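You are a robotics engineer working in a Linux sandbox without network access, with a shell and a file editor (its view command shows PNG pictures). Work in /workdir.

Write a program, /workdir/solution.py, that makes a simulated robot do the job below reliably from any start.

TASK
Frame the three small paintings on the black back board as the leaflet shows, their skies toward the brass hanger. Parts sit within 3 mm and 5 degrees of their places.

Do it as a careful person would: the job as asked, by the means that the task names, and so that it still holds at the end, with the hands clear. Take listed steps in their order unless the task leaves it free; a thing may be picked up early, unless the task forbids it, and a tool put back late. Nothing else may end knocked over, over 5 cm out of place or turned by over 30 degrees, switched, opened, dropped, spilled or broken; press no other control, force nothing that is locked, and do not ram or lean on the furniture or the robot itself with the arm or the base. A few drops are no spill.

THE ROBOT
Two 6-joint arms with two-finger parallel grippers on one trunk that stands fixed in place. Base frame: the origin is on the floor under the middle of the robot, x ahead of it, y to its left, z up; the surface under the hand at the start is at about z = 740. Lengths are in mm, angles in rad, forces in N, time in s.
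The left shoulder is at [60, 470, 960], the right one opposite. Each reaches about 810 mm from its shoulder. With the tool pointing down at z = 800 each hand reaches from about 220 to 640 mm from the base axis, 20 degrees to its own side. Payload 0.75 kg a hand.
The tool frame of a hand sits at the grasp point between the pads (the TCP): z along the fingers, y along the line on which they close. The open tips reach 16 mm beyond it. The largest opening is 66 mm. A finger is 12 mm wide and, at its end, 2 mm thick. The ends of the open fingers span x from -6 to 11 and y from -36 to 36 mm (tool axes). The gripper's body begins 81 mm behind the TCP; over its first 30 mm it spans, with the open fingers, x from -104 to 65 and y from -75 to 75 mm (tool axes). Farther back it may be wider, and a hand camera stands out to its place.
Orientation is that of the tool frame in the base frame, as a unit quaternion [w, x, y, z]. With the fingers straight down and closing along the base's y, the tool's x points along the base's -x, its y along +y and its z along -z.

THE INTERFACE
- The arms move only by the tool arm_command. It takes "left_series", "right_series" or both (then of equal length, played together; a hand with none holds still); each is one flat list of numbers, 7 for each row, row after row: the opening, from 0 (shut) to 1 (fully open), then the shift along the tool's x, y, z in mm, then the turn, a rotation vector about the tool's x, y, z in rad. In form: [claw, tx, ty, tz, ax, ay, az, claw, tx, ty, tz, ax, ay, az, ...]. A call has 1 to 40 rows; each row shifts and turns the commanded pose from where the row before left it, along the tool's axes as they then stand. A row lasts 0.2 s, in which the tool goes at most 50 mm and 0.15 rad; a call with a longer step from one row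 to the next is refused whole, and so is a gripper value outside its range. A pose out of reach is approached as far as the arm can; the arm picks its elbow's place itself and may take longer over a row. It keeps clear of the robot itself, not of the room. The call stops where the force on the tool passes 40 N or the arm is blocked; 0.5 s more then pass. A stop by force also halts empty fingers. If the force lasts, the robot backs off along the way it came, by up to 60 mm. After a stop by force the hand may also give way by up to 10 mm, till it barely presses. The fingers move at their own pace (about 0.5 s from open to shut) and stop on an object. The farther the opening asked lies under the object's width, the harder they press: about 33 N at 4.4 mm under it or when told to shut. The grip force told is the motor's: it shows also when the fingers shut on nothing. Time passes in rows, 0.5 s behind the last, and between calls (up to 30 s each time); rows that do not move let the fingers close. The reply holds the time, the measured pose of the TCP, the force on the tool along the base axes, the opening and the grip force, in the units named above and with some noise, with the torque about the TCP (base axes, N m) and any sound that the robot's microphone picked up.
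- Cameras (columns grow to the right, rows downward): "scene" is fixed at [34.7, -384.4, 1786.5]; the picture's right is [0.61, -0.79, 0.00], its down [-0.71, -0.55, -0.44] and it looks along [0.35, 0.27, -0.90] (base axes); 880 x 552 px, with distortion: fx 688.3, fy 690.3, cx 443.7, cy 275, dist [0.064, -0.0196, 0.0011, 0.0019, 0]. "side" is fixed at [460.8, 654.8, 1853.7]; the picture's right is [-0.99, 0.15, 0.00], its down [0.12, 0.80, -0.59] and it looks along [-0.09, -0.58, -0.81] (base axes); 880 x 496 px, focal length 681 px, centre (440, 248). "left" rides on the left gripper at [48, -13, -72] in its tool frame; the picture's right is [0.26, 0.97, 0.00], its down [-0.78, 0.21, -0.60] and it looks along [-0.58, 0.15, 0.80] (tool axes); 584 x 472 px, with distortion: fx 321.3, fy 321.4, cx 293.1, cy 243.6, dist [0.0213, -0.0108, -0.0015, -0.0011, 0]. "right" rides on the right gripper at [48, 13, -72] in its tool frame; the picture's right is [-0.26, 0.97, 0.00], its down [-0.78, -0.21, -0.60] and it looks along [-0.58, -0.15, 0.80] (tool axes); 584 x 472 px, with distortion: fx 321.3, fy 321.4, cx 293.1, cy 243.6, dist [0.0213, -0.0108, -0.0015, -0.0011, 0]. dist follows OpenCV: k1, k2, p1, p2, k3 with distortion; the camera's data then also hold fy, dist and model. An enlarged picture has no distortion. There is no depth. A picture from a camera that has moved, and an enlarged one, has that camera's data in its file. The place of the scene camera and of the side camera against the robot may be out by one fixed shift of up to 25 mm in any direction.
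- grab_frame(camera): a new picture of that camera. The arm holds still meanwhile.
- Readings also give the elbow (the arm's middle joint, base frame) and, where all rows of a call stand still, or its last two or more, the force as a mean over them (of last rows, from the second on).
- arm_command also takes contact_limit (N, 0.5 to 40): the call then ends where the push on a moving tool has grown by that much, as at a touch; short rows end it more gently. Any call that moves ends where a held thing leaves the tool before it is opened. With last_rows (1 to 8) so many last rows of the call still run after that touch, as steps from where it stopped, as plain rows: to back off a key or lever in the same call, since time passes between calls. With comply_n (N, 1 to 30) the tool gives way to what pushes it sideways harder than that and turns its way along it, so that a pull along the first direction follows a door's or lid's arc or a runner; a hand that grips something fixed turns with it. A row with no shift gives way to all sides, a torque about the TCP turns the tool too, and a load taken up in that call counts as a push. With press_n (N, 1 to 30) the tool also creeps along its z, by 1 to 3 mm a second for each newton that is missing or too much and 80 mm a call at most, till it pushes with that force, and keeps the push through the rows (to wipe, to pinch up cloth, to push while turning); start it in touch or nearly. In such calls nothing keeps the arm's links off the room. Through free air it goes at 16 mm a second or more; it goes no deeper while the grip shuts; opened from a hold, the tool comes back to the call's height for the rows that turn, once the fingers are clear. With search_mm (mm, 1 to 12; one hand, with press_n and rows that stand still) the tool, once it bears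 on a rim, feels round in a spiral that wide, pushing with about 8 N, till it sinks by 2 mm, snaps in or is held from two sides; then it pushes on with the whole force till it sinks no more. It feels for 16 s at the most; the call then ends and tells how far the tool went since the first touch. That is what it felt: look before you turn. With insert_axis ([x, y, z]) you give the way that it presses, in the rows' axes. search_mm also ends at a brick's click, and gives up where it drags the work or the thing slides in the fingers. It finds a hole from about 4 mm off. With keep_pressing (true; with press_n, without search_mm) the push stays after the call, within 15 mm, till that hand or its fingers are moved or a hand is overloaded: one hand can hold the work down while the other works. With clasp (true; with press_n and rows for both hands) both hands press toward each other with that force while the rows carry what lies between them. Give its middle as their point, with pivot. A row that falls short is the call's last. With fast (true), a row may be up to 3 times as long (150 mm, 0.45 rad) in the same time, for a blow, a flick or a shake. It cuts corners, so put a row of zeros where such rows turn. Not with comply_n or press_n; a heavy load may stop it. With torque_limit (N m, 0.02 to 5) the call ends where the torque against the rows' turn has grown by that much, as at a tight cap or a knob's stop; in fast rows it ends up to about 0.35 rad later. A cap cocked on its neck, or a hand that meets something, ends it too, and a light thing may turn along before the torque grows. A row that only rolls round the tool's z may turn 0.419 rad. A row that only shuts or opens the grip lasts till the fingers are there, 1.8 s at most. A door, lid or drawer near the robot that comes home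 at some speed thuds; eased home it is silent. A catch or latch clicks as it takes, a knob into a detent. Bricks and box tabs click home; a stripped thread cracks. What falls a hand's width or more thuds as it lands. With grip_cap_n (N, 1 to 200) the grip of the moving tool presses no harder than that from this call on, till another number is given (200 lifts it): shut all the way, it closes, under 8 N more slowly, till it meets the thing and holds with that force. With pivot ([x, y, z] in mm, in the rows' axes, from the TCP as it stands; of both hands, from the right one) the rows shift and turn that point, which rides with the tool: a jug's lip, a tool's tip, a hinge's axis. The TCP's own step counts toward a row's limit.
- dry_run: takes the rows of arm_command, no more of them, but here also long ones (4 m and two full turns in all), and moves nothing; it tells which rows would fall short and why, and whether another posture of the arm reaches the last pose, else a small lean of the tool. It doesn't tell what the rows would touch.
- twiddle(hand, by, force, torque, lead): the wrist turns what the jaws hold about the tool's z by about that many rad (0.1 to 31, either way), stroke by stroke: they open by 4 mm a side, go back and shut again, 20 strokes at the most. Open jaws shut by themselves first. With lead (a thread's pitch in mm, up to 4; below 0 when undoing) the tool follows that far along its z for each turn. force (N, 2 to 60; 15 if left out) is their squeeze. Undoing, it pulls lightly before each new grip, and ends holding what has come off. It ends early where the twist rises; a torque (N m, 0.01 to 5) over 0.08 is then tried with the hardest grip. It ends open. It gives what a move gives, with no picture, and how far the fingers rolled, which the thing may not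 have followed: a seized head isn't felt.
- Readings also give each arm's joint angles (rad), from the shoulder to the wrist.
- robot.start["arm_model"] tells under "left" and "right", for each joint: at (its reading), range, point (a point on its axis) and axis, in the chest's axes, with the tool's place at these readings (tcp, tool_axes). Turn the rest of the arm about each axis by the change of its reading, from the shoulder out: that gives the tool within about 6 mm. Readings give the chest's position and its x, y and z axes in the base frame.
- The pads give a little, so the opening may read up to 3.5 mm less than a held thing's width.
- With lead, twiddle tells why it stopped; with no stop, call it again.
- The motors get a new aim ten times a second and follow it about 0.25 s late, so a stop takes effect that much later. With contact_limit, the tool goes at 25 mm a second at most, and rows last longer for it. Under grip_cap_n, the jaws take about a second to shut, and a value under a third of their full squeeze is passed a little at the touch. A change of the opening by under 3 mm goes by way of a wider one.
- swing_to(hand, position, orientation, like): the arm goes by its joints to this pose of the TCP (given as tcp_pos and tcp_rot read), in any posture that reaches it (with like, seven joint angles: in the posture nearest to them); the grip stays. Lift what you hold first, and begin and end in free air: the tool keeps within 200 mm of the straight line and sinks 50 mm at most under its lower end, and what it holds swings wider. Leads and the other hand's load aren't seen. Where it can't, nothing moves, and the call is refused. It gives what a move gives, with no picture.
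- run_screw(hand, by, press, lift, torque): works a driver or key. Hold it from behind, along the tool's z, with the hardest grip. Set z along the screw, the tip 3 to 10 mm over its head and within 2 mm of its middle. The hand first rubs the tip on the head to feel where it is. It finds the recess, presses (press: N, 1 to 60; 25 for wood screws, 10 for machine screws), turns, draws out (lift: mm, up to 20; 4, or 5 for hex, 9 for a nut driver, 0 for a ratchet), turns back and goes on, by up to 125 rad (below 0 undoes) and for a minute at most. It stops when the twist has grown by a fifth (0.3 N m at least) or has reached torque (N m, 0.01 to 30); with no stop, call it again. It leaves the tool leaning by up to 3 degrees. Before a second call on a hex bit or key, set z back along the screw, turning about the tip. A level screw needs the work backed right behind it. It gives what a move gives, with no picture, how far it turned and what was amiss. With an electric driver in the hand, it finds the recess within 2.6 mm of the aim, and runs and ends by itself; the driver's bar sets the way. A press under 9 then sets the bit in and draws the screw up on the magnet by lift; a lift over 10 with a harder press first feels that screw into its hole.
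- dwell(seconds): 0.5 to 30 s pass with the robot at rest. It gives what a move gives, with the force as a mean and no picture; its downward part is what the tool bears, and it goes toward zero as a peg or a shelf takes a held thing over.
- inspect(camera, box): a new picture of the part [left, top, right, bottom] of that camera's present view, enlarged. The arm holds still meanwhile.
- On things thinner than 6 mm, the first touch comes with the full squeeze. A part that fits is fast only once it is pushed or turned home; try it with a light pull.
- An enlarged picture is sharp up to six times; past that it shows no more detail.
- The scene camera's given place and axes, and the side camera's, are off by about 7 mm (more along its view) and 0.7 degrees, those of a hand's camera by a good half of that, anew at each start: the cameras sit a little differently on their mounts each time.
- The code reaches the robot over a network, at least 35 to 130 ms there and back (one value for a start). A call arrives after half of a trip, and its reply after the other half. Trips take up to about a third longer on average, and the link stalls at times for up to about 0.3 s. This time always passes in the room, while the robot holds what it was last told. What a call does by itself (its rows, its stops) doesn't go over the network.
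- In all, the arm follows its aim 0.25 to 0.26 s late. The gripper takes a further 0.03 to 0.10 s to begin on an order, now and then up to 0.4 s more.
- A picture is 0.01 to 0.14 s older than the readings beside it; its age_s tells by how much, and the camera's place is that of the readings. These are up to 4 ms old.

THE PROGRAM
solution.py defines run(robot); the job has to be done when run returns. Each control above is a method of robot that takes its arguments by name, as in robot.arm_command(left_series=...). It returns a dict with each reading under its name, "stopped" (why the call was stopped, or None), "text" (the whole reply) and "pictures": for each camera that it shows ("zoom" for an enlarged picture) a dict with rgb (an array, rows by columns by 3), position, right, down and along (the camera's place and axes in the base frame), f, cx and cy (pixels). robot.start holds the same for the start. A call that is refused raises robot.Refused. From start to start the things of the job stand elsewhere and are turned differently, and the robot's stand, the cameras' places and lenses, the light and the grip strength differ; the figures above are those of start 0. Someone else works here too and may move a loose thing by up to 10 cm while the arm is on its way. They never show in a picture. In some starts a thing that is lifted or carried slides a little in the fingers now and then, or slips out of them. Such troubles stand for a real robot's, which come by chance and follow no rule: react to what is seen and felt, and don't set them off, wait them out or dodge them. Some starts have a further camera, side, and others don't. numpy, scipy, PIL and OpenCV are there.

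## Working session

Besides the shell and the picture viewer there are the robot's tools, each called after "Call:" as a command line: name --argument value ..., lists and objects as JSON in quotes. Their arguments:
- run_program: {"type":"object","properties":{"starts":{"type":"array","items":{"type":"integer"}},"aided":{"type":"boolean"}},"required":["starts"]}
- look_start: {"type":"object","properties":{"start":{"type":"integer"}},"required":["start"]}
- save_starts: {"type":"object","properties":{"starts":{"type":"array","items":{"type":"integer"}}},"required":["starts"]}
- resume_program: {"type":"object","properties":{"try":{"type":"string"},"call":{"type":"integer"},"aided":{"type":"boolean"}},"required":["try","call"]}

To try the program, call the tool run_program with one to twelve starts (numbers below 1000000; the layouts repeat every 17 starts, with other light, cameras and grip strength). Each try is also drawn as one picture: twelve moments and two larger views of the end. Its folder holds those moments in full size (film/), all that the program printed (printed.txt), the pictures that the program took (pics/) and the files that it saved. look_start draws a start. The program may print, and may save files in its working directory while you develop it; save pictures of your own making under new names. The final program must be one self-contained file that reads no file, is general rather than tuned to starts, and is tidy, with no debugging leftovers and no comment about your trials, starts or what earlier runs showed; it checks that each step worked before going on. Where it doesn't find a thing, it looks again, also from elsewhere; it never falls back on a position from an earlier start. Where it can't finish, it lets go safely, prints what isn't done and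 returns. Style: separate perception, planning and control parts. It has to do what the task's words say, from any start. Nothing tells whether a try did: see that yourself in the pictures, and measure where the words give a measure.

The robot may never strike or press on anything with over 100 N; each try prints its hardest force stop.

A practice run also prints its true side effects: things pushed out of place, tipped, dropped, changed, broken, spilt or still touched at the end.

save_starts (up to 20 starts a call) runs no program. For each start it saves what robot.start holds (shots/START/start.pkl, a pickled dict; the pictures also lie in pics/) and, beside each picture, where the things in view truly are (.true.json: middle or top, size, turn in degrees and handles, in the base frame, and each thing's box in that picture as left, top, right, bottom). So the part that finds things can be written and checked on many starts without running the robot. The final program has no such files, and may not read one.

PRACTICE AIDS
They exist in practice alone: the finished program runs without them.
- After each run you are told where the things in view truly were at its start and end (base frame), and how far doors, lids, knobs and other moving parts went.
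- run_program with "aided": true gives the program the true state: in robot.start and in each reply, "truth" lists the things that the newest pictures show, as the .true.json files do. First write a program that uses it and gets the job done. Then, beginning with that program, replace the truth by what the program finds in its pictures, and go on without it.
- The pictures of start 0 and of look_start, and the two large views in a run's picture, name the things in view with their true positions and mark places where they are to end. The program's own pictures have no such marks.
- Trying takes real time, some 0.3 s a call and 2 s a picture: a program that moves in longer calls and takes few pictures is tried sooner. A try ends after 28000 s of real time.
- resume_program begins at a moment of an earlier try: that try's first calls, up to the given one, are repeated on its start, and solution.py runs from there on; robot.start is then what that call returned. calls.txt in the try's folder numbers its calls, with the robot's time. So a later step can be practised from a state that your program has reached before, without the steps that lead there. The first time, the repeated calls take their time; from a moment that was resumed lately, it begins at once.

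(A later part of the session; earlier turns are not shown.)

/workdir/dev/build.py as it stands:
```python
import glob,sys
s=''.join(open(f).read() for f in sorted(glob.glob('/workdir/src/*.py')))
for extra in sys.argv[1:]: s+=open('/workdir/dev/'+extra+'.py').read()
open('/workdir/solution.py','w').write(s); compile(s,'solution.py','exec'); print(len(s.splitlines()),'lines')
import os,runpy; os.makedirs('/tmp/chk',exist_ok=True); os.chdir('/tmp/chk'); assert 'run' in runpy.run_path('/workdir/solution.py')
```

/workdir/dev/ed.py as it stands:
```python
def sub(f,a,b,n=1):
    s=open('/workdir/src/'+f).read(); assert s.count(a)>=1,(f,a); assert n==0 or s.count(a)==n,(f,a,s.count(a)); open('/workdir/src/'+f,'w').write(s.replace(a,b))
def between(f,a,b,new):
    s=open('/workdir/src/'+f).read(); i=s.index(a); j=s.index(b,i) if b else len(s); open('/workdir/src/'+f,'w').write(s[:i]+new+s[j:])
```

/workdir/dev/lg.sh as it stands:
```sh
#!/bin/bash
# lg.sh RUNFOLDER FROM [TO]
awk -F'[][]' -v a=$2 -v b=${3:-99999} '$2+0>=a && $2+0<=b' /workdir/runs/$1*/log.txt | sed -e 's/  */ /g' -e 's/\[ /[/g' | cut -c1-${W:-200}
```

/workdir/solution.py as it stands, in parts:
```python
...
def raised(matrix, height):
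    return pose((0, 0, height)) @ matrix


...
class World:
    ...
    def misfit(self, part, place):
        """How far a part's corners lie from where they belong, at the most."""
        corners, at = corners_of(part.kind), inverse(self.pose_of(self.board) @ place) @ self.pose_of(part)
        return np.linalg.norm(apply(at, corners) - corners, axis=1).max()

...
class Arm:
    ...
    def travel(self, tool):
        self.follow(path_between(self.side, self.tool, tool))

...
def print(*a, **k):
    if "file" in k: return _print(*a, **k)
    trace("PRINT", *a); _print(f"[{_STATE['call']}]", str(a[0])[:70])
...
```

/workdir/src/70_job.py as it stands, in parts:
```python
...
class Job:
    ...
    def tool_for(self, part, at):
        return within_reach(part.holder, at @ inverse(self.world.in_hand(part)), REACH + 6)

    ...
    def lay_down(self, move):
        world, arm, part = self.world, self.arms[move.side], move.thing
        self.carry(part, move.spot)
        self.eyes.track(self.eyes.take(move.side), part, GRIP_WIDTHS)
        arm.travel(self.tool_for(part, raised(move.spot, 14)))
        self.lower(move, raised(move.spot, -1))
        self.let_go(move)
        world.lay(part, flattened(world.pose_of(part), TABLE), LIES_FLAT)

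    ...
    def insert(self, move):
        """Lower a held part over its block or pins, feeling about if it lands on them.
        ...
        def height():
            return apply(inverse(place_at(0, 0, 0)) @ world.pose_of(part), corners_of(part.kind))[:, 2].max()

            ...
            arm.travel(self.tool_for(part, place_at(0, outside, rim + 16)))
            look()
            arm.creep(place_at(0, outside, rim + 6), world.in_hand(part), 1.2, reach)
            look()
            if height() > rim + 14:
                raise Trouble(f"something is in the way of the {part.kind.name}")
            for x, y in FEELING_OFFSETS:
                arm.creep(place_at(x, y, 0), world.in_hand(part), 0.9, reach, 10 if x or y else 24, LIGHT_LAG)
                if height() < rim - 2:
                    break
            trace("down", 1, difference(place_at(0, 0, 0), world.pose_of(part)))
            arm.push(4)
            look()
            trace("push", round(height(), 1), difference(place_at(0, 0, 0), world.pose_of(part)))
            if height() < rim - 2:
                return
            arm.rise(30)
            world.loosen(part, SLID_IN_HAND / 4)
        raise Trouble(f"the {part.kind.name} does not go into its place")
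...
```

```bash
cd /workdir && W=220 dev/lg.sh 029_start59 444 470 | grep -v "SEAT\|scene"; echo ......; W=220 dev/lg.sh 029_start67 488 540 | grep -v "mv "| head -50
```

```text
left_tcp_pos: [457.5, 292.2, 816.5]
[444] fit right back sup 0.95 wk 0.93 n 149 lk 0.93 v 0.26 d [-0.23 1.14 -0.76 -0.19 0.46 -0.14]
[444] surprise 8 sd [0.42 0.42 0.18 0.06 0.05 0.08] err [-5.3 -2.6 -0.2 0.2 0. 0.4]
[444] fit right short* sup 0.95 wk 0.96 n 47 lk 0.82 v 0.53 d [-0.71 -0.07 -0.31 -0.52 0.26 0.15]
[444] surprise 2 sd [0.3 0.13 0.4 0.37 0.34 0.12] err [2.5 -5.8 5.7 0.5 0.6 -0.7]
[445] mv r n3 to [546. -71. 807.] miss [2.3 -1.7 -0.3] dq [-34 238 -361 -1 118 -4] e [-3.7 7.7 -14.8 -2.4 6.5 -8. ]
[446] mv r n2 to [546. -71. 798.] miss [0.9 1.9 0.3] dq [4 2 25 4 -26 2] e [1.8 3.7 -7.7 -0.2 -4.2 -3.8]
[447] fit right back sup 0.87 wk 0.85 n 89 lk 0.84 v 0.15 d [-0.49 0.71 -0.29 0.09 0.3 0.06]
[447] surprise 3 sd [0.4 0.4 0.18 0.05 0.05 0.08] err [-5.3 -2.5 -0.2 0.2 0. 0.4]
[447] fit right short* sup 0.98 wk 0.98 n 86 lk 0.69 v 0.54 d [-0.72 0.24 -1.09 -0.48 0.51 0.24]
[447] surprise 6 sd [0.24 0.12 0.31 0.3 0.32 0.1 ] err [2.6 -5.6 3.6 -0.9 0.3 -0.3]
[454] creep True 7 z 767.0 2.9,-0.4,9.7/7 1.9,-0.2,7.6/-0 1.3,0.3,5.1/-3 0.3,1.4,2.5/-4 0.2,1.4,2.4/-1 0.1,0.7,2.2/8 0.1,0.7,1.8/7 -0.0,-0.2,-0.8/12
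[455] fit right back sup 0.90 wk 0.89 n 75 lk 0.80 v 0.14 d [-0.38 0.64 -0.35 0.05 0.19 0.1 ]
[455] surprise 3 sd [0.4 0.4 0.18 0.05 0.05 0.08] err [-5.2 -2.4 -0.2 0.2 0. 0.3]
[455] fit right short* sup 0.79 wk 0.14 n 53 lk 0.69 v 0.53 d [0.49 0.52 0.27 0.29 -0.83 0.98]
[455] fit right short* sup 0.95 wk 0.95 n 66 lk 0.65 v 0.53 d [0.74 -1.12 5.17 -1.23 -8.91 -0.84]
[455] surprise 241 sd [0.62 0.17 0.53 0.41 0.86 0.2 ] err [3.5 -6.9 8.2 -1.3 -8.5 -0.8]
[455] PRINT Setback: something is in the way of the short moulding.
[456] mv r n3 to [528. -80. 816.] miss [0.2 -0.7 -4.1] dq [40 -56 -6 -124 146 85] e [-0.9 5.2 3. -0.6 -5.9 0.8]
[457] mv r n7 to [579. -212. 816.] miss [1.2 -3.4 -0.3] dq [-230 -242 463 -5 -254 183] e [-6.1 -4.5 10. 0.1 -9. -1.5]
[458] fit right short* sup 0.67 wk 0.52 n 81 lk 0.70 v 0.53 d [-0.3 1.08 0.43 1.06 1.83 0.84]
[458] fit right short* sup 0.97 wk 0.97 n 114 lk 0.79 v 0.54 d [-2.58 1.62 -7.55 1.04 11.05 1.42]
[458] surprise 275 sd [0.39 0.15 0.57 0.28 0.73 0.13] err [0.7 -2.7 16.4 1. 10.8 -0.5]
[459] mv r n3 to [578. -215. 777.] miss [-0.9 1.3 0. ] dq [-41 -38 250 201 -328 -180] e [0. -2.6 7.5 12.8 -6.6 -9.3]
[466] creep False 7 z 739.0 1.0,1.4,15.3/1 0.4,0.1,15.9/-0 0.6,-0.4,16.2/-0 1.3,-1.6,16.5/1 0.4,-1.1,14.5/-2 0.4,-0.9,13.7/-2 -0.3,-0.8,13.4/-2 -0.3,-0.7,13.3/-2
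[466] PRINT Setback: something lies where the short moulding was to be laid.
[467] mv r n3 to [579. -215. 818.] miss [-2.1 0.9 1.9] dq [2 -64 -40 -42 113 60] e [2.8 -8.7 10.1 0.4 -2.2 1.8]
[468] mv r n4 to [603. -290. 818.] miss [-1.4 -0.5 -0.2] dq [-151 17 -25 26 55 -155] e [-3.4 0.7 0.4 8.8 8.6 -5.4]
[469] fit right short* sup 0.96 wk 0.96 n 107 lk 0.72 v 0.54 d [0.04 0.06 -0.14 0.13 0.25 0.04]
[469] surprise 0 sd [0.28 0.11 0.41 0.21 0.53 0.1 ] err [2.8 -2.1 0.8 0.7 0.1 -0.4]
[470] mv r n2 to [603. -290. 777.] miss [0.8 -0.6 1.3] dq [0 68 18 18 -91 -38] e [-2.3 -0.4 -3.6 2.2 4.1 3.7]
......
[494] creep True 12 z 767.0 4.2,3.7,6.4/0 1.8,4.1,5.9/-1 1.7,4.1,5.8/-1 1.1,4.2,5.9/-2 0.9,4.2,5.9/-2 0.6,3.8,5.5/-3 0.0,3.7,5.3/-4 -0.8,3.7,5.2/-8 -0.9,3.6,5.2/-8 -1.5,3.1,5.5/-10 -1.8,2.9,5.4/-12 -1.9,2.8,5.3/-13 0.8,-
[495] fit left back sup 0.87 wk 0.86 n 36 lk 0.78 v 0.08 d [0.21 0.04 -0.23 0.2 0.04 0.1 ]
[495] surprise 1 sd [0.43 0.47 0.18 0.05 0.05 0.08] err [3.4 -1.9 0. -0. -0. -0.3]
[495] fit left short* sup 0.93 wk 0.93 n 132 lk 0.76 v 0.67 d [-0.54 0.13 0.47 0.26 0.67 0.03]
[495] surprise 18 sd [0.41 0.13 0.2 0.32 0.17 0.06] err [0.9 4.3 2.4 -0.2 -0.4 -0.2]
[511] creep True 16 z 751.0 1.1,-14.4,11.4/2 2.5,-13.3,9.3/3 1.6,-13.5,7.6/3 1.1,-13.5,7.3/3 0.6,-13.4,4.9/3 0.5,-13.5,4.8/3 0.4,-13.4,4.6/5 0.3,-13.5,4.5/5 -0.0,-13.5,3.8/7 -2.0,-13.2,3.1/5 -2.7,-13.1,2.7/4 -2.7,-13.1,2
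[511] down 1 [-3.31 -13.05 0.8 -0.25 0.37 0.6 ]
[513] fit left back sup 0.85 wk 0.85 n 36 lk 0.79 v 0.07 d [0.34 -0.46 -0.25 0.05 0.13 -0.22]
[513] surprise 2 sd [0.43 0.46 0.18 0.05 0.05 0.08] err [3.4 -1.9 0. -0. -0. -0.3]
[513] fit left short* sup 0.90 wk 0.90 n 135 lk 0.75 v 0.67 d [0.02 -0.02 0.31 -0.06 -0.83 -0.53]
[513] surprise 43 sd [1.22 0.19 0.43 0.36 0.47 0.13] err [-0.4 4.1 -0.1 -0.1 -1.2 -0. ]
[513] push 1.5 [-4.24 -13.43 -0.13 -0.13 -1.13 0.28]
[518] fit left back sup 0.62 wk 0.47 n 124 lk 0.80 v 0.30 d [-0.3 -0.16 0.35 0.05 -0.04 -0.17]
[518] fit left back sup 0.73 wk 0.62 n 147 lk 0.79 v 0.31 d [1.77 2.68 -4.61 0.77 0.18 -0.15]
[518] surprise 42 sd [0.74 0.78 0.23 0.07 0.07 0.19] err [4.3 -0.1 -0.2 -0. -0. -0.5]
[518] fit left short sup 0.43 wk 0.43 n 32 lk 0.25 v 0.79 d [-0. 1.42 -0.37 -0.45 0.04 0.12]
[518] fit left short sup 0.43 wk 0.44 n 34 lk 0.26 v 0.79 d [-0.3 0.93 1.19 -2.85 1.39 -0.05]
[518] SEAT left short moulding False shift 1.9
[518] PRINT Setback: the short moulding does not sit at its place.
[524] fit scene back sup 0.99 wk 0.99 n 478 lk 0.85 v 1.00 d [-0.84 -1.57 -1.24 -0.19 0.3 0.13]
[524] surprise 10 sd [0.44 0.47 0.23 0.07 0.07 0.1 ] err [3.7 -1.6 -0.2 -0. 0. -0.5]
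[524] fit scene fores sup 1.00 wk 1.00 n 83 lk 0.84 v 1.00 d [-0. 0.16 -0.32 0.11 -0.14 0.12]
[524] SEAT scene forest painting True shift 0.2
[524] fit scene lake sup 0.98 wk 0.97 n 77 lk 0.90 v 1.00 d [-0.08 0.23 -1.01 0.3 -0.19 0.03]
[524] SEAT scene lake painting True shift 0.3
[524] fit scene field sup 0.93 wk 0.87 n 43 lk 0.93 v 1.00 d [-0.08 -0.15 -0.08 0.13 -0.13 -0.05]
[524] SEAT scene field painting True shift 0.2
[524] fit scene long sup 0.99 wk 0.99 n 135 lk 0.79 v 1.00 d [0. 0.22 0.37 -0.27 0.04 0.04]
[524] SEAT scene long moulding True shift 0.3
[524] fit scene long sup 0.99 wk 0.88 n 85 lk 0.81 v 1.00 d [0.03 0.17 0.09 -0.03 0. 0.04]
[524] SEAT scene long moulding True shift 0.3
[524] fit scene short sup 1.00 wk 1.00 n 40 lk 0.77 v 1.00 d [0.46 0.09 0.13 -0.02 0.07 0.17]
[524] SEAT scene short moulding True shift 0.4
[525] fit scene short sup 0.06 wk 0.03 n 5 lk 0.37 v 1.00 d [3.67 7.95 -2.78 10.67 3.03 -1.13]
[525] fit scene short sup 0.06 wk 0.05 n 4 lk 0.27 v 1.00 d [3.72 9.38 -0.65 13.93 1.89 -0.93]
[526] fit scene short sup 0.78 wk 0.19 n 134 lk 0.69 v 1.00 d [2.43 7.77 -13.38 -2.17 -0.2 0.89]
[526] fit scene short sup 0.48 wk 0.08 n 86 lk 0.56 v 1.00 d [-4.62 -2.32 5.39 -0.26 -0.01 0.96]
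[526] fit scene short@0 sup 0.68 wk 0.65 n 162 lk 0.75 v 1.00 d [2.18 2.38 -0.42 -3.63 -0.51 0.82]
[526] fit scene short@0 sup 0.97 wk 0.74 n 216 lk 0.72 v 1.00 d [0.38 1.34 12.57 -0. -1.15 1.36]
[526] fit scene short@1 sup 0.42 wk 0.38 n 107 lk 0.44 v 1.00 d [-2.72 -10.44 37.03 -3.13 -0.14 0.93]
[526] fit scene short@1 sup 0.68 wk 0.41 n 113 lk 0.67 v 1.00 d [1.48 4.24 22.06 -0.35 0.2 0.97]
[526] fit scene short@2 sup 0.84 wk 0.27 n 137 lk 0.73 v 1.00 d [1.56 3.98 -4.44 -6.55 -0.4 0.83]
[526] fit scene short@2 sup 0.73 wk 0.11 n 118 lk 0.64 v 1.00 d [-4.38 -7.59 -11.33 -2.27 0.13 0.9 ]
[526] surprise 11 sd [0.54 0.47 0.15 0.05 0.05 0.12] err [1.6 5.3 0. 0. -0. 0. ]
[526] MOVE short moulding left lean 0 off 12 cost 4.0 (array([515., 290.]), np.float64(158.0))
[528] fit left short@0 sup 0.85 wk 0.84 n 60 lk 0.66 v 0.87 d [0.32 -0.59 -0.26 0.12 -0.12 -0.13]
[528] surprise 2 sd [0.53 0.47 0.15 0.05 0.05 0.11] err [1.7 5.2 0. 0. -0. -0. ]
[530] fit left short@0 sup 0.92 wk 0.92 n 128 lk 0.63 v 0.84 d [0.25 0.27 -0.55 0.44 -0.39 0.04]
[530] surprise 2 sd [0.51 0.46 0.15 0.05 0.05 0.1 ] err [1.7 5.2 -0. 0. -0. -0. ]
```

```bash
cd /workdir && python3 - <<'EOF'
import sys; sys.path.insert(0,'dev')
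from ed import sub
sub('70_job.py','''            if height() < rim - 2:
                return
''','''            if height() < rim - 2 and world.misfit(part, move.place) < 10:
                return
''')
sub('70_job.py','''        arm.travel(self.tool_for(part, raised(move.spot, 14)))
''','''        for height in (35, 14):
            arm.travel(self.tool_for(part, raised(move.spot, height)))
''')
print("edited")
EOF
python3 dev/build.py debug && python3 -m py_compile solution.py && grep -n "misfit(part, move.place) < 10\|outside = \|BOARD_WIDTHS if" solution.py
```

```text
edited
2164 lines
1049:        widths = widths or (BOARD_WIDTHS if thing is self.world.board else PART_WIDTHS)
1919:        view, outside = place_at(0, 0 if is_painting else 36, 70), -4 if part.kind is SHORT else 0
1939:            if height() < rim - 2 and world.misfit(part, move.place) < 10:
```

Call:
run_program --starts '[51,52,54,55,56,57,58,61]' --aided true

```text
start 51: the program ran to its end; ended at 872 s after 570 calls; force stops 0; side effects: none; picture: runs/030_start51/film.png
truly, at the start (base frame, mm): back board middle [433.0, -134.0, 750.0], turned -70.0 degrees; forest painting middle [433.0, 148.0, 749.0], turned -90.0 degrees; lake painting middle [300.0, 201.0, 749.0], turned 118.0 degrees; field painting middle [579.0, 124.0, 749.0], turned -167.0 degrees; long frame moulding middle [258.0, -86.0, 751.0], turned -94.0 degrees; long frame moulding middle [384.0, -575.0, 751.0], turned 48.0 degrees; short frame moulding middle [495.0, -344.0, 751.0], turned 3.0 degrees; short frame moulding middle [459.0, -398.0, 751.0], turned 4.0 degrees; leaflet middle [769.0, -97.0, 873.0], turned -88.0 degrees
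truly, at the end (base frame, mm): back board middle [432.0, -141.0, 750.0], turned -69.0 degrees; forest painting middle [395.0, -81.0, 760.0], turned -69.0 degrees; lake painting middle [420.0, -146.0, 760.0], turned -69.0 degrees; field painting middle [445.0, -211.0, 760.0], turned -69.0 degrees; long frame moulding middle [488.0, -120.0, 762.0], turned 111.0 degrees; long frame moulding middle [352.0, -172.0, 762.0], turned -69.0 degrees; short frame moulding middle [377.0, -32.0, 762.0], turned -159.0 degrees; short frame moulding middle [463.0, -260.0, 762.0], turned 21.0 degrees; grooved ledge middle [335.0, -815.0, 748.0], turned -88.0 degrees; square collar middle [425.0, -750.0, 753.0], turned -97.0 degrees; square collar middle [425.0, -815.0, 753.0], turned -83.0 degrees; easel post middle [525.0, -775.0, 851.0], turned -90.0 degrees
[570] The triptych is framed.

start 52: the program ran to its end; ended at 893 s after 548 calls; force stops 0; side effects: none; picture: runs/030_start52/film.png
truly, at the start (base frame, mm): back board middle [498.0, -74.0, 750.0], turned -5.0 degrees; forest painting middle [579.0, 124.0, 749.0], turned -86.0 degrees; lake painting middle [332.0, 124.0, 749.0], turned 72.0 degrees; field painting middle [575.0, 284.0, 749.0], turned 54.0 degrees; long frame moulding middle [298.0, -64.0, 751.0], turned -99.0 degrees; long frame moulding middle [585.0, -449.0, 751.0], turned 2.0 degrees; short frame moulding middle [442.0, -237.0, 751.0], turned 17.0 degrees; short frame moulding middle [368.0, -341.0, 751.0], turned -10.0 degrees
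truly, at the end (base frame, mm): back board middle [463.0, -186.0, 750.0], turned -28.0 degrees; forest painting middle [396.0, -165.0, 760.0], turned -28.0 degrees; lake painting middle [457.0, -198.0, 760.0], turned -28.0 degrees; field painting middle [519.0, -230.0, 760.0], turned -27.0 degrees; long frame moulding middle [424.0, -262.0, 762.0], turned -28.0 degrees; long frame moulding middle [491.0, -133.0, 762.0], turned 152.0 degrees; short frame moulding middle [565.0, -254.0, 762.0], turned 63.0 degrees; short frame moulding middle [349.0, -141.0, 762.0], turned -118.0 degrees; grooved ledge middle [385.0, -765.0, 748.0], turned -88.0 degrees; square collar middle [475.0, -700.0, 753.0], turned -97.0 degrees; square collar middle [475.0, -765.0, 753.0], turned -83.0 degrees
[548] The triptych is framed.

start 54: the program ran to its end; ended at 636 s after 426 calls; force stops 0; side effects: none; picture: runs/030_start54/film.png
truly, at the start (base frame, mm): back board middle [517.0, -7.0, 750.0], turned -172.0 degrees; forest painting middle [602.0, 234.0, 749.0], turned 163.0 degrees; lake painting middle [428.0, 234.0, 749.0], turned -52.0 degrees; field painting middle [435.0, 366.0, 749.0], turned -73.0 degrees; long frame moulding middle [289.0, -24.0, 751.0], turned -87.0 degrees; long frame moulding middle [610.0, -404.0, 751.0], turned 118.0 degrees; short frame moulding middle [518.0, -205.0, 751.0], turned -7.0 degrees; short frame moulding middle [405.0, -301.0, 751.0], turned 160.0 degrees
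truly, at the end (base frame, mm): back board middle [478.0, -17.0, 750.0], turned -125.0 degrees; forest painting middle [508.0, 48.0, 760.0], turned -125.0 degrees; lake painting middle [468.0, -9.0, 760.0], turned -125.0 degrees; field painting middle [428.0, -67.0, 760.0], turned -125.0 degrees; long frame moulding middle [408.0, 32.0, 762.0], turned -125.0 degrees; long frame moulding middle [528.0, -51.0, 762.0], turned 55.0 degrees; short frame moulding middle [399.0, -110.0, 762.0], turned -35.0 degrees; short frame moulding middle [537.0, 91.0, 762.0], turned 145.0 degrees; grooved ledge middle [385.0, -715.0, 748.0], turned -88.0 degrees; square collar middle [475.0, -650.0, 753.0], turned -97.0 degrees; square collar middle [475.0, -715.0, 753.0], turned -83.0 degrees
[426] The triptych is framed.

start 55: the program ran to its end; ended at 944 s after 621 calls; force stops 0; side effects: none; picture: runs/030_start55/film.png
truly, at the start (base frame, mm): back board middle [531.0, -84.0, 750.0], turned -112.0 degrees; forest painting middle [343.0, 288.0, 749.0], turned 29.0 degrees; lake painting middle [332.0, 185.0, 749.0], turned 91.0 degrees; field painting middle [567.0, 163.0, 749.0], turned 125.0 degrees; long frame moulding middle [349.0, -162.0, 751.0], turned -95.0 degrees; long frame moulding middle [495.0, -470.0, 751.0], turned 139.0 degrees; short frame moulding middle [563.0, -278.0, 751.0], turned 176.0 degrees; short frame moulding middle [505.0, -335.0, 751.0], turned 2.0 degrees
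truly, at the end (base frame, mm): back board middle [511.0, -51.0, 750.0], turned -108.0 degrees; forest painting middle [520.0, 20.0, 760.0], turned -107.0 degrees; lake painting middle [499.0, -47.0, 760.0], turned -108.0 degrees; field painting middle [478.0, -114.0, 760.0], turned -107.0 degrees; long frame moulding middle [429.0, -26.0, 762.0], turned -108.0 degrees; long frame moulding middle [569.0, -69.0, 762.0], turned 73.0 degrees; short frame moulding middle [462.0, -164.0, 762.0], turned -17.0 degrees; short frame moulding middle [535.0, 69.0, 762.0], turned 162.0 degrees; grooved ledge middle [385.0, -765.0, 748.0], turned -88.0 degrees; square collar middle [475.0, -700.0, 753.0], turned -97.0 degrees; square collar middle [475.0, -765.0, 753.0], turned -83.0 degrees
[167] Setback: the left arm was stopped: stopped in row 4 (left hand): the h
[234] Setback: the right arm was stopped: stopped in row 1 (right hand): the
[330] Setback: something is in the way of the long moulding.
[621] The triptych is framed.

start 56: the program ran to its end; ended at 1132 s after 673 calls; force stops 0; side effects: none; picture: runs/030_start56/film.png
truly, at the start (base frame, mm): back board middle [539.0, -155.0, 750.0], turned 22.0 degrees; forest painting middle [536.0, 91.0, 749.0], turned -61.0 degrees; lake painting middle [528.0, 217.0, 749.0], turned 77.0 degrees; field painting middle [674.0, 256.0, 749.0], turned 96.0 degrees; long frame moulding middle [517.0, 14.0, 751.0], turned -178.0 degrees; long frame moulding middle [580.0, -532.0, 751.0], turned 23.0 degrees; short frame moulding middle [540.0, -329.0, 751.0], turned 4.0 degrees; short frame moulding middle [426.0, -425.0, 751.0], turned -12.0 degrees
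truly, at the end (base frame, mm): back board middle [471.0, -193.0, 750.0], turned 2.0 degrees; forest painting middle [402.0, -209.0, 760.0], turned 2.0 degrees; lake painting middle [472.0, -206.0, 760.0], turned 2.0 degrees; field painting middle [542.0, -204.0, 760.0], turned 2.0 degrees; long frame moulding middle [469.0, -133.0, 762.0], turned -178.0 degrees; long frame moulding middle [474.0, -279.0, 762.0], turned 2.0 degrees; short frame moulding middle [594.0, -201.0, 762.0], turned 92.0 degrees; short frame moulding middle [350.0, -211.0, 762.0], turned -88.0 degrees; grooved ledge middle [435.0, -815.0, 748.0], turned -88.0 degrees
[288] Setback: the right arm was stopped: stopped in row 5 (right hand): the
[480] Setback: the right arm was stopped: stopped in row 2 (right hand): the
[576] Setback: the right arm was stopped: stopped in row 28 (right hand): th
[608] Setback: the short moulding has moved.
[673] The triptych is framed.

start 57: the program ran to its end; ended at 695 s after 442 calls; force stops 0; side effects: none; picture: runs/030_start57/film.png
truly, at the start (base frame, mm): back board middle [522.0, -46.0, 750.0], turned -85.0 degrees; forest painting middle [443.0, 222.0, 749.0], turned 83.0 degrees; lake painting middle [375.0, 339.0, 749.0], turned 138.0 degrees; field painting middle [522.0, 360.0, 749.0], turned 58.0 degrees; long frame moulding middle [316.0, 30.0, 751.0], turned -87.0 degrees; long frame moulding middle [379.0, -429.0, 751.0], turned 130.0 degrees; short frame moulding middle [504.0, -232.0, 751.0], turned -5.0 degrees; short frame moulding middle [357.0, -213.0, 751.0], turned 86.0 degrees
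truly, at the end (base frame, mm): back board middle [406.0, -9.0, 750.0], turned -2.0 degrees; forest painting middle [335.0, -19.0, 760.0], turned -2.0 degrees; lake painting middle [405.0, -22.0, 760.0], turned -2.0 degrees; field painting middle [475.0, -25.0, 760.0], turned -2.0 degrees; long frame moulding middle [408.0, 51.0, 762.0], turned 178.0 degrees; long frame moulding middle [402.0, -95.0, 762.0], turned -2.0 degrees; short frame moulding middle [283.0, -17.0, 762.0], turned -92.0 degrees; short frame moulding middle [527.0, -26.0, 762.0], turned 88.0 degrees; grooved ledge middle [385.0, -715.0, 748.0], turned -88.0 degrees; square collar middle [475.0, -650.0, 753.0], turned -97.0 degrees
[442] The triptych is framed.

start 58: the program ran to its end; ended at 726 s after 475 calls; force stops 0; side effects: none; picture: runs/030_start58/film.png
truly, at the start (base frame, mm): back board middle [541.0, -25.0, 750.0], turned -97.0 degrees; forest painting middle [532.0, 197.0, 749.0], turned -110.0 degrees; lake painting middle [381.0, 198.0, 749.0], turned -124.0 degrees; field painting middle [687.0, 288.0, 749.0], turned -119.0 degrees; long frame moulding middle [346.0, -64.0, 751.0], turned 69.0 degrees; long frame moulding middle [583.0, -374.0, 751.0], turned -7.0 degrees; short frame moulding middle [542.0, -212.0, 751.0], turned -180.0 degrees; short frame moulding middle [419.0, -292.0, 751.0], turned 18.0 degrees
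truly, at the end (base frame, mm): back board middle [481.0, -6.0, 750.0], turned -119.0 degrees; forest painting middle [504.0, 61.0, 760.0], turned -119.0 degrees; lake painting middle [470.0, 0.0, 760.0], turned -119.0 degrees; field painting middle [435.0, -61.0, 760.0], turned -119.0 degrees; long frame moulding middle [406.0, 36.0, 762.0], turned -119.0 degrees; long frame moulding middle [533.0, -35.0, 762.0], turned 61.0 degrees; short frame moulding middle [410.0, -106.0, 762.0], turned -29.0 degrees; short frame moulding middle [529.0, 106.0, 762.0], turned 151.0 degrees; grooved ledge middle [385.0, -715.0, 748.0], turned -88.0 degrees; square collar middle [475.0, -650.0, 753.0], turned -97.0 degrees; square collar middle [475.0, -715.0, 753.0], turned -83.0 degrees
[475] The triptych is framed.

start 61: the program ran to its end; ended at 961 s after 568 calls; force stops 0; side effects: none; picture: runs/030_start61/film.png
truly, at the start (base frame, mm): back board middle [512.0, -86.0, 750.0], turned -86.0 degrees; forest painting middle [503.0, 112.0, 749.0], turned 79.0 degrees; lake painting middle [443.0, 262.0, 749.0], turned -51.0 degrees; field painting middle [698.0, 190.0, 749.0], turned -66.0 degrees; long frame moulding middle [342.0, -80.0, 751.0], turned -87.0 degrees; long frame moulding middle [559.0, -489.0, 751.0], turned 34.0 degrees; short frame moulding middle [468.0, -288.0, 751.0], turned 9.0 degrees; short frame moulding middle [434.0, -373.0, 751.0], turned 2.0 degrees
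truly, at the end (base frame, mm): back board middle [509.0, -89.0, 750.0], turned -85.0 degrees; forest painting middle [490.0, -20.0, 760.0], turned -85.0 degrees; lake painting middle [497.0, -90.0, 760.0], turned -85.0 degrees; field painting middle [503.0, -160.0, 760.0], turned -84.0 degrees; long frame moulding middle [569.0, -83.0, 762.0], turned 95.0 degrees; long frame moulding middle [424.0, -97.0, 762.0], turned -85.0 degrees; short frame moulding middle [508.0, -211.0, 762.0], turned 5.0 degrees; short frame moulding middle [485.0, 31.0, 762.0], turned -174.0 degrees; grooved ledge middle [385.0, -765.0, 748.0], turned -88.0 degrees; square collar middle [475.0, -700.0, 753.0], turned -97.0 degrees; square collar middle [475.0, -765.0, 753.0], turned -83.0 degrees
[184] Setback: the forest painting is not where it was seen.
[568] The triptych is framed.
```

```bash
cd /workdir; W=220 dev/lg.sh 030_start55 305 331; echo ......; W=200 dev/lg.sh 030_start56 572 625 | grep -v "SEAT\|mv \|scene \(fores\|lake\|field\|long\)"| head -60; echo .....;  W=200 dev/lg.sh 030_start61 180 185
```

```text
[307] creep True 11 z 761.0 -0.1,2.4,22.8/2 -0.4,2.1,22.0/-4 -0.8,1.0,20.1/-3 0.4,-0.9,17.7/-4 0.0,-0.8,15.7/-4 0.2,-0.9,13.6/-5 0.2,-0.0,11.3/-7 0.2,0.1,9.4/-5 0.1,0.2,6.7/-5 -0.1,0.2,4.4/-5 -0.4,0.2,1.2/-6 -1.0,0.3,-0.
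[309] fit right long * sup 0.93 wk 0.93 n 139 lk 0.87 v 0.53 d [0.21 0.21 0.61 -0.27 -0.21 -0.14]
[309] surprise 1 sd [0.54 0.2 0.33 0.43 0.2 0.1 ] err [-4.2 0.2 0.6 -0.3 -0.2 -0.2]
[310] mv r n3 to [479. -457. 815.] miss [-0.9 1.9 0.5] dq [4 -120 -18 -9 139 9] e [4.2 -2.2 1.6 1. 2.5 -1.5]
[313] mv r n62 to [463. -62. 815.] miss [0.2 -3.3 -2.1] dq [755 508 -957 5 441 5043] e [-0.1 -1.1 9.3 -12.2 -0.6 -2.3]
[314] mv r n2 to [463. -62. 841.] miss [-0. -0.4 -3.8] dq [0 -28 -40 11 60 3] e [-0.2 14.6 -15.4 -0.7 12.1 -0.6]
[315] fit right back sup 0.99 wk 0.99 n 139 lk 0.80 v 0.23 d [0.33 -0.11 -0.19 0.12 -0.1 0. ]
[315] surprise 1 sd [0.51 0.48 0.13 0.04 0.04 0.08] err [1.9 3.9 -0.1 0.1 0. 0.2]
[315] fit right long * sup 0.97 wk 0.97 n 141 lk 0.81 v 0.53 d [0.47 -0.21 -0.72 -0.01 -0.08 0.08]
[315] surprise 3 sd [0.52 0.17 0.26 0.4 0.17 0.07] err [0.3 3.7 0.7 -0.2 -0.5 -0.6]
[316] mv r n3 to [428. -51. 806.] miss [-1.2 1.7 -4.3] dq [57 -52 208 0 -165 61] e [3.3 13.2 -10.8 0.8 3. 1.5]
[317] mv r n2 to [428. -51. 797.] miss [2.8 -1.6 1. ] dq [-3 0 16 -1 -22 -1] e [-5.9 -1.8 -0. 0.4 -1.7 4.8]
[318] fit right back sup 0.96 wk 0.94 n 104 lk 0.90 v 0.14 d [-0.04 1.74 0.79 0.17 -0.88 -0.08]
[318] surprise 19 sd [0.5 0.47 0.13 0.04 0.04 0.08] err [1.6 4.1 -0.1 0.1 0. 0.2]
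[318] fit right long * sup 0.98 wk 0.98 n 137 lk 0.87 v 0.53 d [0.31 0.04 0.28 0.12 0.28 0. ]
[318] surprise 1 sd [0.5 0.16 0.23 0.38 0.15 0.06] err [0.1 2.6 1.5 0.1 0.6 -0.3]
[329] creep False 11 z 767.0 0.3,2.6,10.7/-8 0.9,2.1,10.5/-10 1.2,1.5,9.5/-11 0.5,0.3,9.5/-11 0.3,0.2,9.7/-11 -1.5,0.6,10.0/-11 -0.8,0.3,7.2/-11 -1.2,0.5,7.0/-11 0.0,-0.2,4.8/-12 -0.0,-0.3,4.8/-12 -0.5,-0.2,4.7/-11 -1.1,
[330] fit right back sup 0.94 wk 0.90 n 79 lk 0.91 v 0.12 d [-0.02 -1.18 0.46 0.05 -0.7 -0.11]
[330] surprise 13 sd [0.5 0.47 0.13 0.04 0.04 0.08] err [1.6 4. -0.1 0.1 0. 0.2]
[330] fit right long * sup 0.98 wk 0.98 n 139 lk 0.86 v 0.53 d [0.23 0.04 0.23 0.11 0.2 0.01]
[330] surprise 1 sd [0.48 0.15 0.21 0.37 0.14 0.05] err [-0.3 4.1 4.4 0.5 1.7 -0.4]
[330] PRINT Setback: something is in the way of the long moulding.
[331] mv r n2 to [431. -50. 815.] miss [1.1 -0.2 0.5] dq [1 -7 -72 -2 109 1] e [2.1 -1.1 0.6 -11.2 -3. 2.1]
......
[572] creep True 13 z 761.0 -1.9,0.9,22.2/3 -2.4,1.6,18.4/-6 -1.9,1.9,17.5/-8 -2.1,0.8,15.2/-8 -1.8,-0.4,14.7/-8 -0.4,-0.9,13.1/-8 -0.6,-1.0,10.2/-8 -0.0,-0.9,6.8/-8 3.5,0.7,4.4/-5 3.7,0.7,4.1/-5 1.3,
[574] fit right short* sup 0.99 wk 0.99 n 84 lk 0.70 v 0.59 d [0.38 0.56 1.44 -0.19 -0.07 -0.4 ]
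[574] surprise 4 sd [0.39 0.3 0.34 0.83 0.3 0.11] err [12.5 7.8 1.4 0.1 -0. 0.7]
[576] STOPPED stopped in row 28 (right hand): the held thing left the tool; the commanded pose is now the measured one t: 934.3
[576] PRINT Setback: the right arm was stopped: stopped in row 28 (right hand): the held thing left the tool; the commanded pose is now the measured one.
[581] fit scene back sup 0.99 wk 0.99 n 723 lk 0.89 v 1.00 d [-0.27 -1.48 -0.41 -0.25 0.47 0.62]
[581] surprise 105 sd [0.38 0.45 0.24 0.07 0.07 0.1 ] err [10.5 6.9 -0. -0.2 0.1 0.9]
[581] fit scene short sup 1.00 wk 1.00 n 107 lk 0.91 v 1.00 d [0.28 -0.05 0.55 -0.15 -0.02 -0.15]
[582] fit scene short sup 0.68 wk 0.54 n 126 lk 0.70 v 1.00 d [-11.28 19.63 33.56 -9.42 8.97 -2.83]
[582] fit scene short sup 0.24 wk 0.10 n 46 lk 0.16 v 1.00 d [-2.06 4.24 9.14 52.99 1.01 0.05]
[582] fit scene short@0 sup 0.37 wk 0.07 n 77 lk 0.15 v 1.00 d [1.56 0.86 3.86 -30.17 0.92 -0.1 ]
[582] fit scene short@0 sup 0.52 wk 0.11 n 97 lk 0.54 v 1.00 d [1.61 0.74 -1.53 17.07 -0.16 0.06]
[582] fit scene short@1 sup 0.33 wk 0.16 n 56 lk 0.19 v 1.00 d [-1.61 0.97 -0.59 -25.43 -0.36 0.1 ]
[582] fit scene short@1 sup 0.44 wk 0.14 n 20 lk 0.54 v 1.00 d [-2.51 1.05 -0.94 22.18 -0.18 -0.06]
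[582] fit scene short@2 sup 0.67 wk 0.48 n 120 lk 0.40 v 1.00 d [-6.93 9.53 8.44 -10.56 1.84 -0.55]
[582] fit scene short@2 sup 0.50 wk 0.06 n 86 lk 0.22 v 1.00 d [-1.71 7.58 -13.84 28.95 1.06 0.14]
[583] fit scene short sup 0.28 wk 0.10 n 41 lk 0.23 v 0.88 d [2.95 3.8 1.51 0.01 0.03 0.76]
[583] fit scene short sup 0.28 wk 0.09 n 32 lk 0.13 v 0.91 d [0.93 4.69 1.94 -0.03 0. 0.32]
[583] fit scene short@0 sup 0.14 wk 0.06 n 31 lk 0.31 v 0.90 d [0.02 -3.27 1.77 0.05 0.01 0.32]
[583] fit scene short@0 sup 0.55 wk 0.09 n 93 lk 0.38 v 0.91 d [1.53 0.41 -1.12 0.86 0.06 0.79]
[583] fit scene short@1 sup 0.20 wk 0.16 n 27 lk 0.27 v 0.93 d [-3.66 -3.61 -0.27 -0.01 -0.05 0.14]
[583] fit scene short@1 sup 0.33 wk 0.14 n 47 lk 0.54 v 0.89 d [-1.39 2.6 2.95 0.19 0.04 0.83]
[583] fit scene short@2 sup 0.18 wk 0.04 n 25 lk 0.26 v 0.90 d [0.79 -4.79 2.85 -0.05 0.01 0.15]
[583] fit scene short@2 sup 0.23 wk 0.05 n 32 lk 0.27 v 0.90 d [-1.67 3.62 2.83 -0. -0.02 0.37]
[584] fit scene short sup 0.27 wk 0.05 n 36 lk 0.28 v 0.63 d [-1.09 8.03 2.51 2.48 -0.21 7.63]
[584] fit scene short sup 0.13 wk 0.03 n 18 lk 0.31 v 0.62 d [-1.97 -7.35 5.94 0.01 0.27 7.47]
[584] fit scene short@0 sup 0.17 wk 0.09 n 37 lk 0.17 v 0.63 d [-2.28 5.78 4.31 0.48 -0.26 7.6 ]
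[584] fit scene short@0 sup 0.26 wk 0.09 n 38 lk 0.25 v 0.66 d [2.18 -7.35 -0.35 -4.32 0.18 7.57]
[584] fit scene short@1 sup 0.08 wk 0.08 n 19 lk 0.21 v 0.68 d [-0.68 5.02 2.53 0.94 -0.24 7.6 ]
[584] fit scene short@1 sup 0.27 wk 0.09 n 36 lk 0.25 v 0.67 d [1. -7.49 -0.33 -4.32 0.17 7.62]
[584] fit scene short@2 sup 0.28 wk 0.05 n 37 lk 0.28 v 0.61 d [-0.77 5.53 7.25 -1.75 -0.29 7.64]
[584] fit scene short@2 sup 0.15 wk 0.03 n 18 lk 0.32 v 0.68 d [-3.75 -5.32 4.41 0.17 0.33 7.51]
[585] fit scene short sup 0.25 wk 0.12 n 39 lk 0.21 v 0.75 d [1.88 9.6 4.52 2.51 0.13 -1.93]
[585] fit scene short sup 0.15 wk 0.16 n 23 lk 0.29 v 0.72 d [5.51 -9.58 5.14 -0. -0.17 -1.99]
[585] fit scene short@0 sup 0.17 wk 0.11 n 40 lk 0.15 v 0.77 d [2.02 7.41 6.62 0.51 -0.14 -2.02]
[585] fit scene short@0 sup 0.24 wk 0.11 n 43 lk 0.25 v 0.79 d [-1.4 -9.22 1.23 -4.33 -0.07 -1.93]
[585] fit scene short@1 sup 0.09 wk 0.09 n 21 lk -0.01 v 0.65 d [4.7 10.99 10.27 0.44 0.12 -2.83]
[585] fit scene short@1 sup 0.27 wk 0.08 n 42 lk 0.26 v 0.80 d [-4.73 -8.53 2.27 -4.28 0. -2.4 ]
[585] fit scene short@2 sup 0.26 wk 0.15 n 39 lk 0.26 v 0.74 d [0.72 7.19 8.85 -1.68 0.2 -2.04]
[585] fit scene short@2 sup 0.18 wk 0.19 n 25 lk 0.29 v 0.77 d [6.83 -7.32 3.53 0.39 0.29 -2.28]
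[586] fit scene short sup 0.26 wk 0.11 n 42 lk 0.24 v 1.00 d [-1.41 1.2 -0.68 0.14 0.03 0.81]
[586] fit scene short sup 0.36 wk 0.04 n 49 lk 0.15 v 1.00 d [1.6 6.6 5.73 -0.01 -0.06 0.79]
[586] fit scene short@0 sup 0.20 wk 0.04 n 47 lk 0.37 v 1.00 d [1.24 -5.71 2.74 0.03 0.03 0.8 ]
[586] fit scene short@0 sup 0.53 wk 0.08 n 93 lk 0.32 v 1.00 d [0.45 1.27 5.21 1. -0.28 0.73]
[586] fit scene short@1 sup 0.26 wk 0.14 n 39 lk 0.34 v 1.00 d [1.68 -5.64 2.97 -0.07 0.14 0.78]
[586] fit scene short@1 sup 0.31 wk 0.07 n 48 lk 0.53 v 1.00 d [-0.39 4.3 4.94 0.02 -0.13 0.73]
[586] fit scene short@2 sup 0.26 wk 0.09 n 38 lk 0.28 v 1.00 d [-1.69 -6.18 9.57 -0.03 0.38 0.73]
[586] fit scene short@2 sup 0.33 wk 0.04 n 50 lk 0.35 v 1.00 d [3.17 5.48 6.8 0.03 -0.07 0.78]
[587] fit scene short sup 0.00 wk 0.01 n 1 lk 0.24 v 0.88 d [1.89 0.94 1.95 -0.01 0.04 -0.19]
[587] fit scene short sup 0.00 wk 0.00 n 0 lk 0.15 v 0.99 d [0.81 1.29 -1.45 0.05 0.01 0.17]
[587] fit scene short@0 sup 0.01 wk 0.01 n 4 lk 0.04 v 0.86 d [-3.86 1.35 -0.33 0.03 -0.02 -0.25]
[587] fit scene short@0 sup 0.02 wk 0.02 n 4 lk 0.11 v 0.86 d [4.28 -2.58 -0.79 0.03 0.16 0.73]
[587] fit scene short@1 sup 0.02 wk 0.00 n 6 lk 0.24 v 0.90 d [8.51 -1. 4.85 0.06 0.15 -2.09]
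[587] fit scene short@1 sup 0.03 wk 0.01 n 6 lk 0.23 v 0.90 d [-8.51 0.99 4.86 -0.06 -0.15 -2.11]
[587] fit scene short@2 sup 0.00 wk 0.01 n 0 lk 0.25 v 0.86 d [1.11 1.47 1.87 -0.03 0.02 -0.55]
[587] fit scene short@2 sup 0.00 wk 0.01 n 0 lk 0.20 v 0.94 d [0.69 0.71 -1.23 -0.05 0.04 0.48]
[589] fit side short sup 0.72 wk 0.06 n 276 lk 0.71 v 1.00 d [-7.12 -3.51 -2.03 -14.08 -8.79 1.15]
[589] fit side short sup 0.54 wk 0.07 n 190 lk 0.48 v 1.00 d [0.31 15.52 20.28 6.55 7.39 2.69]
[589] fit side short@0 sup 0.54 wk 0.07 n 205 lk 0.55 v 1.00 d [6.27 -17.37 21.63 -10.49 -7.76 2.2 ]
[589] fit side short@0 sup 0.70 wk 0.46 n 236 lk 0.86 v 1.00 d [0.4 7.05 4.72 6.25 7.87 2.29]
.....
[181] mv r n34 to [316. 121. 880.] miss [1.2 -0.8 -4.3] dq [2154 1317 -1185 226 -529 2618] e [1.7 11.1 -10.6 -15.5 8. 2.7]
[182] fit right fores sup 0.95 wk 0.93 n 61 lk 0.78 v 1.00 d [-1.95 0.91 -0.98 0.02 0.34 0.07]
[182] surprise 2 sd [0.81 0.9 0.15 0.05 0.05 0.32] err [-2.4 1.2 -0. -0. 0. 0.1]
[183] mv r n4 to [316. 119. 800.] miss [2.8 0.1 -0.2] dq [-2 79 110 47 -191 -58] e [-4.9 5.4 -9.5 3.8 3.1 -9.4]
[184] fit right fores sup 0.11 wk 0.05 n 11 lk -0.27 v 0.98 d [0.01 1.37 -0.44 -0.24 0.04 0.51]
[184] fit right fores sup 0.11 wk 0.05 n 11 lk -0.27 v 0.98 d [-0.04 1.22 -0.46 -0.91 -0.11 0.5 ]
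[184] PRINT Setback: the forest painting is not where it was seen.
```

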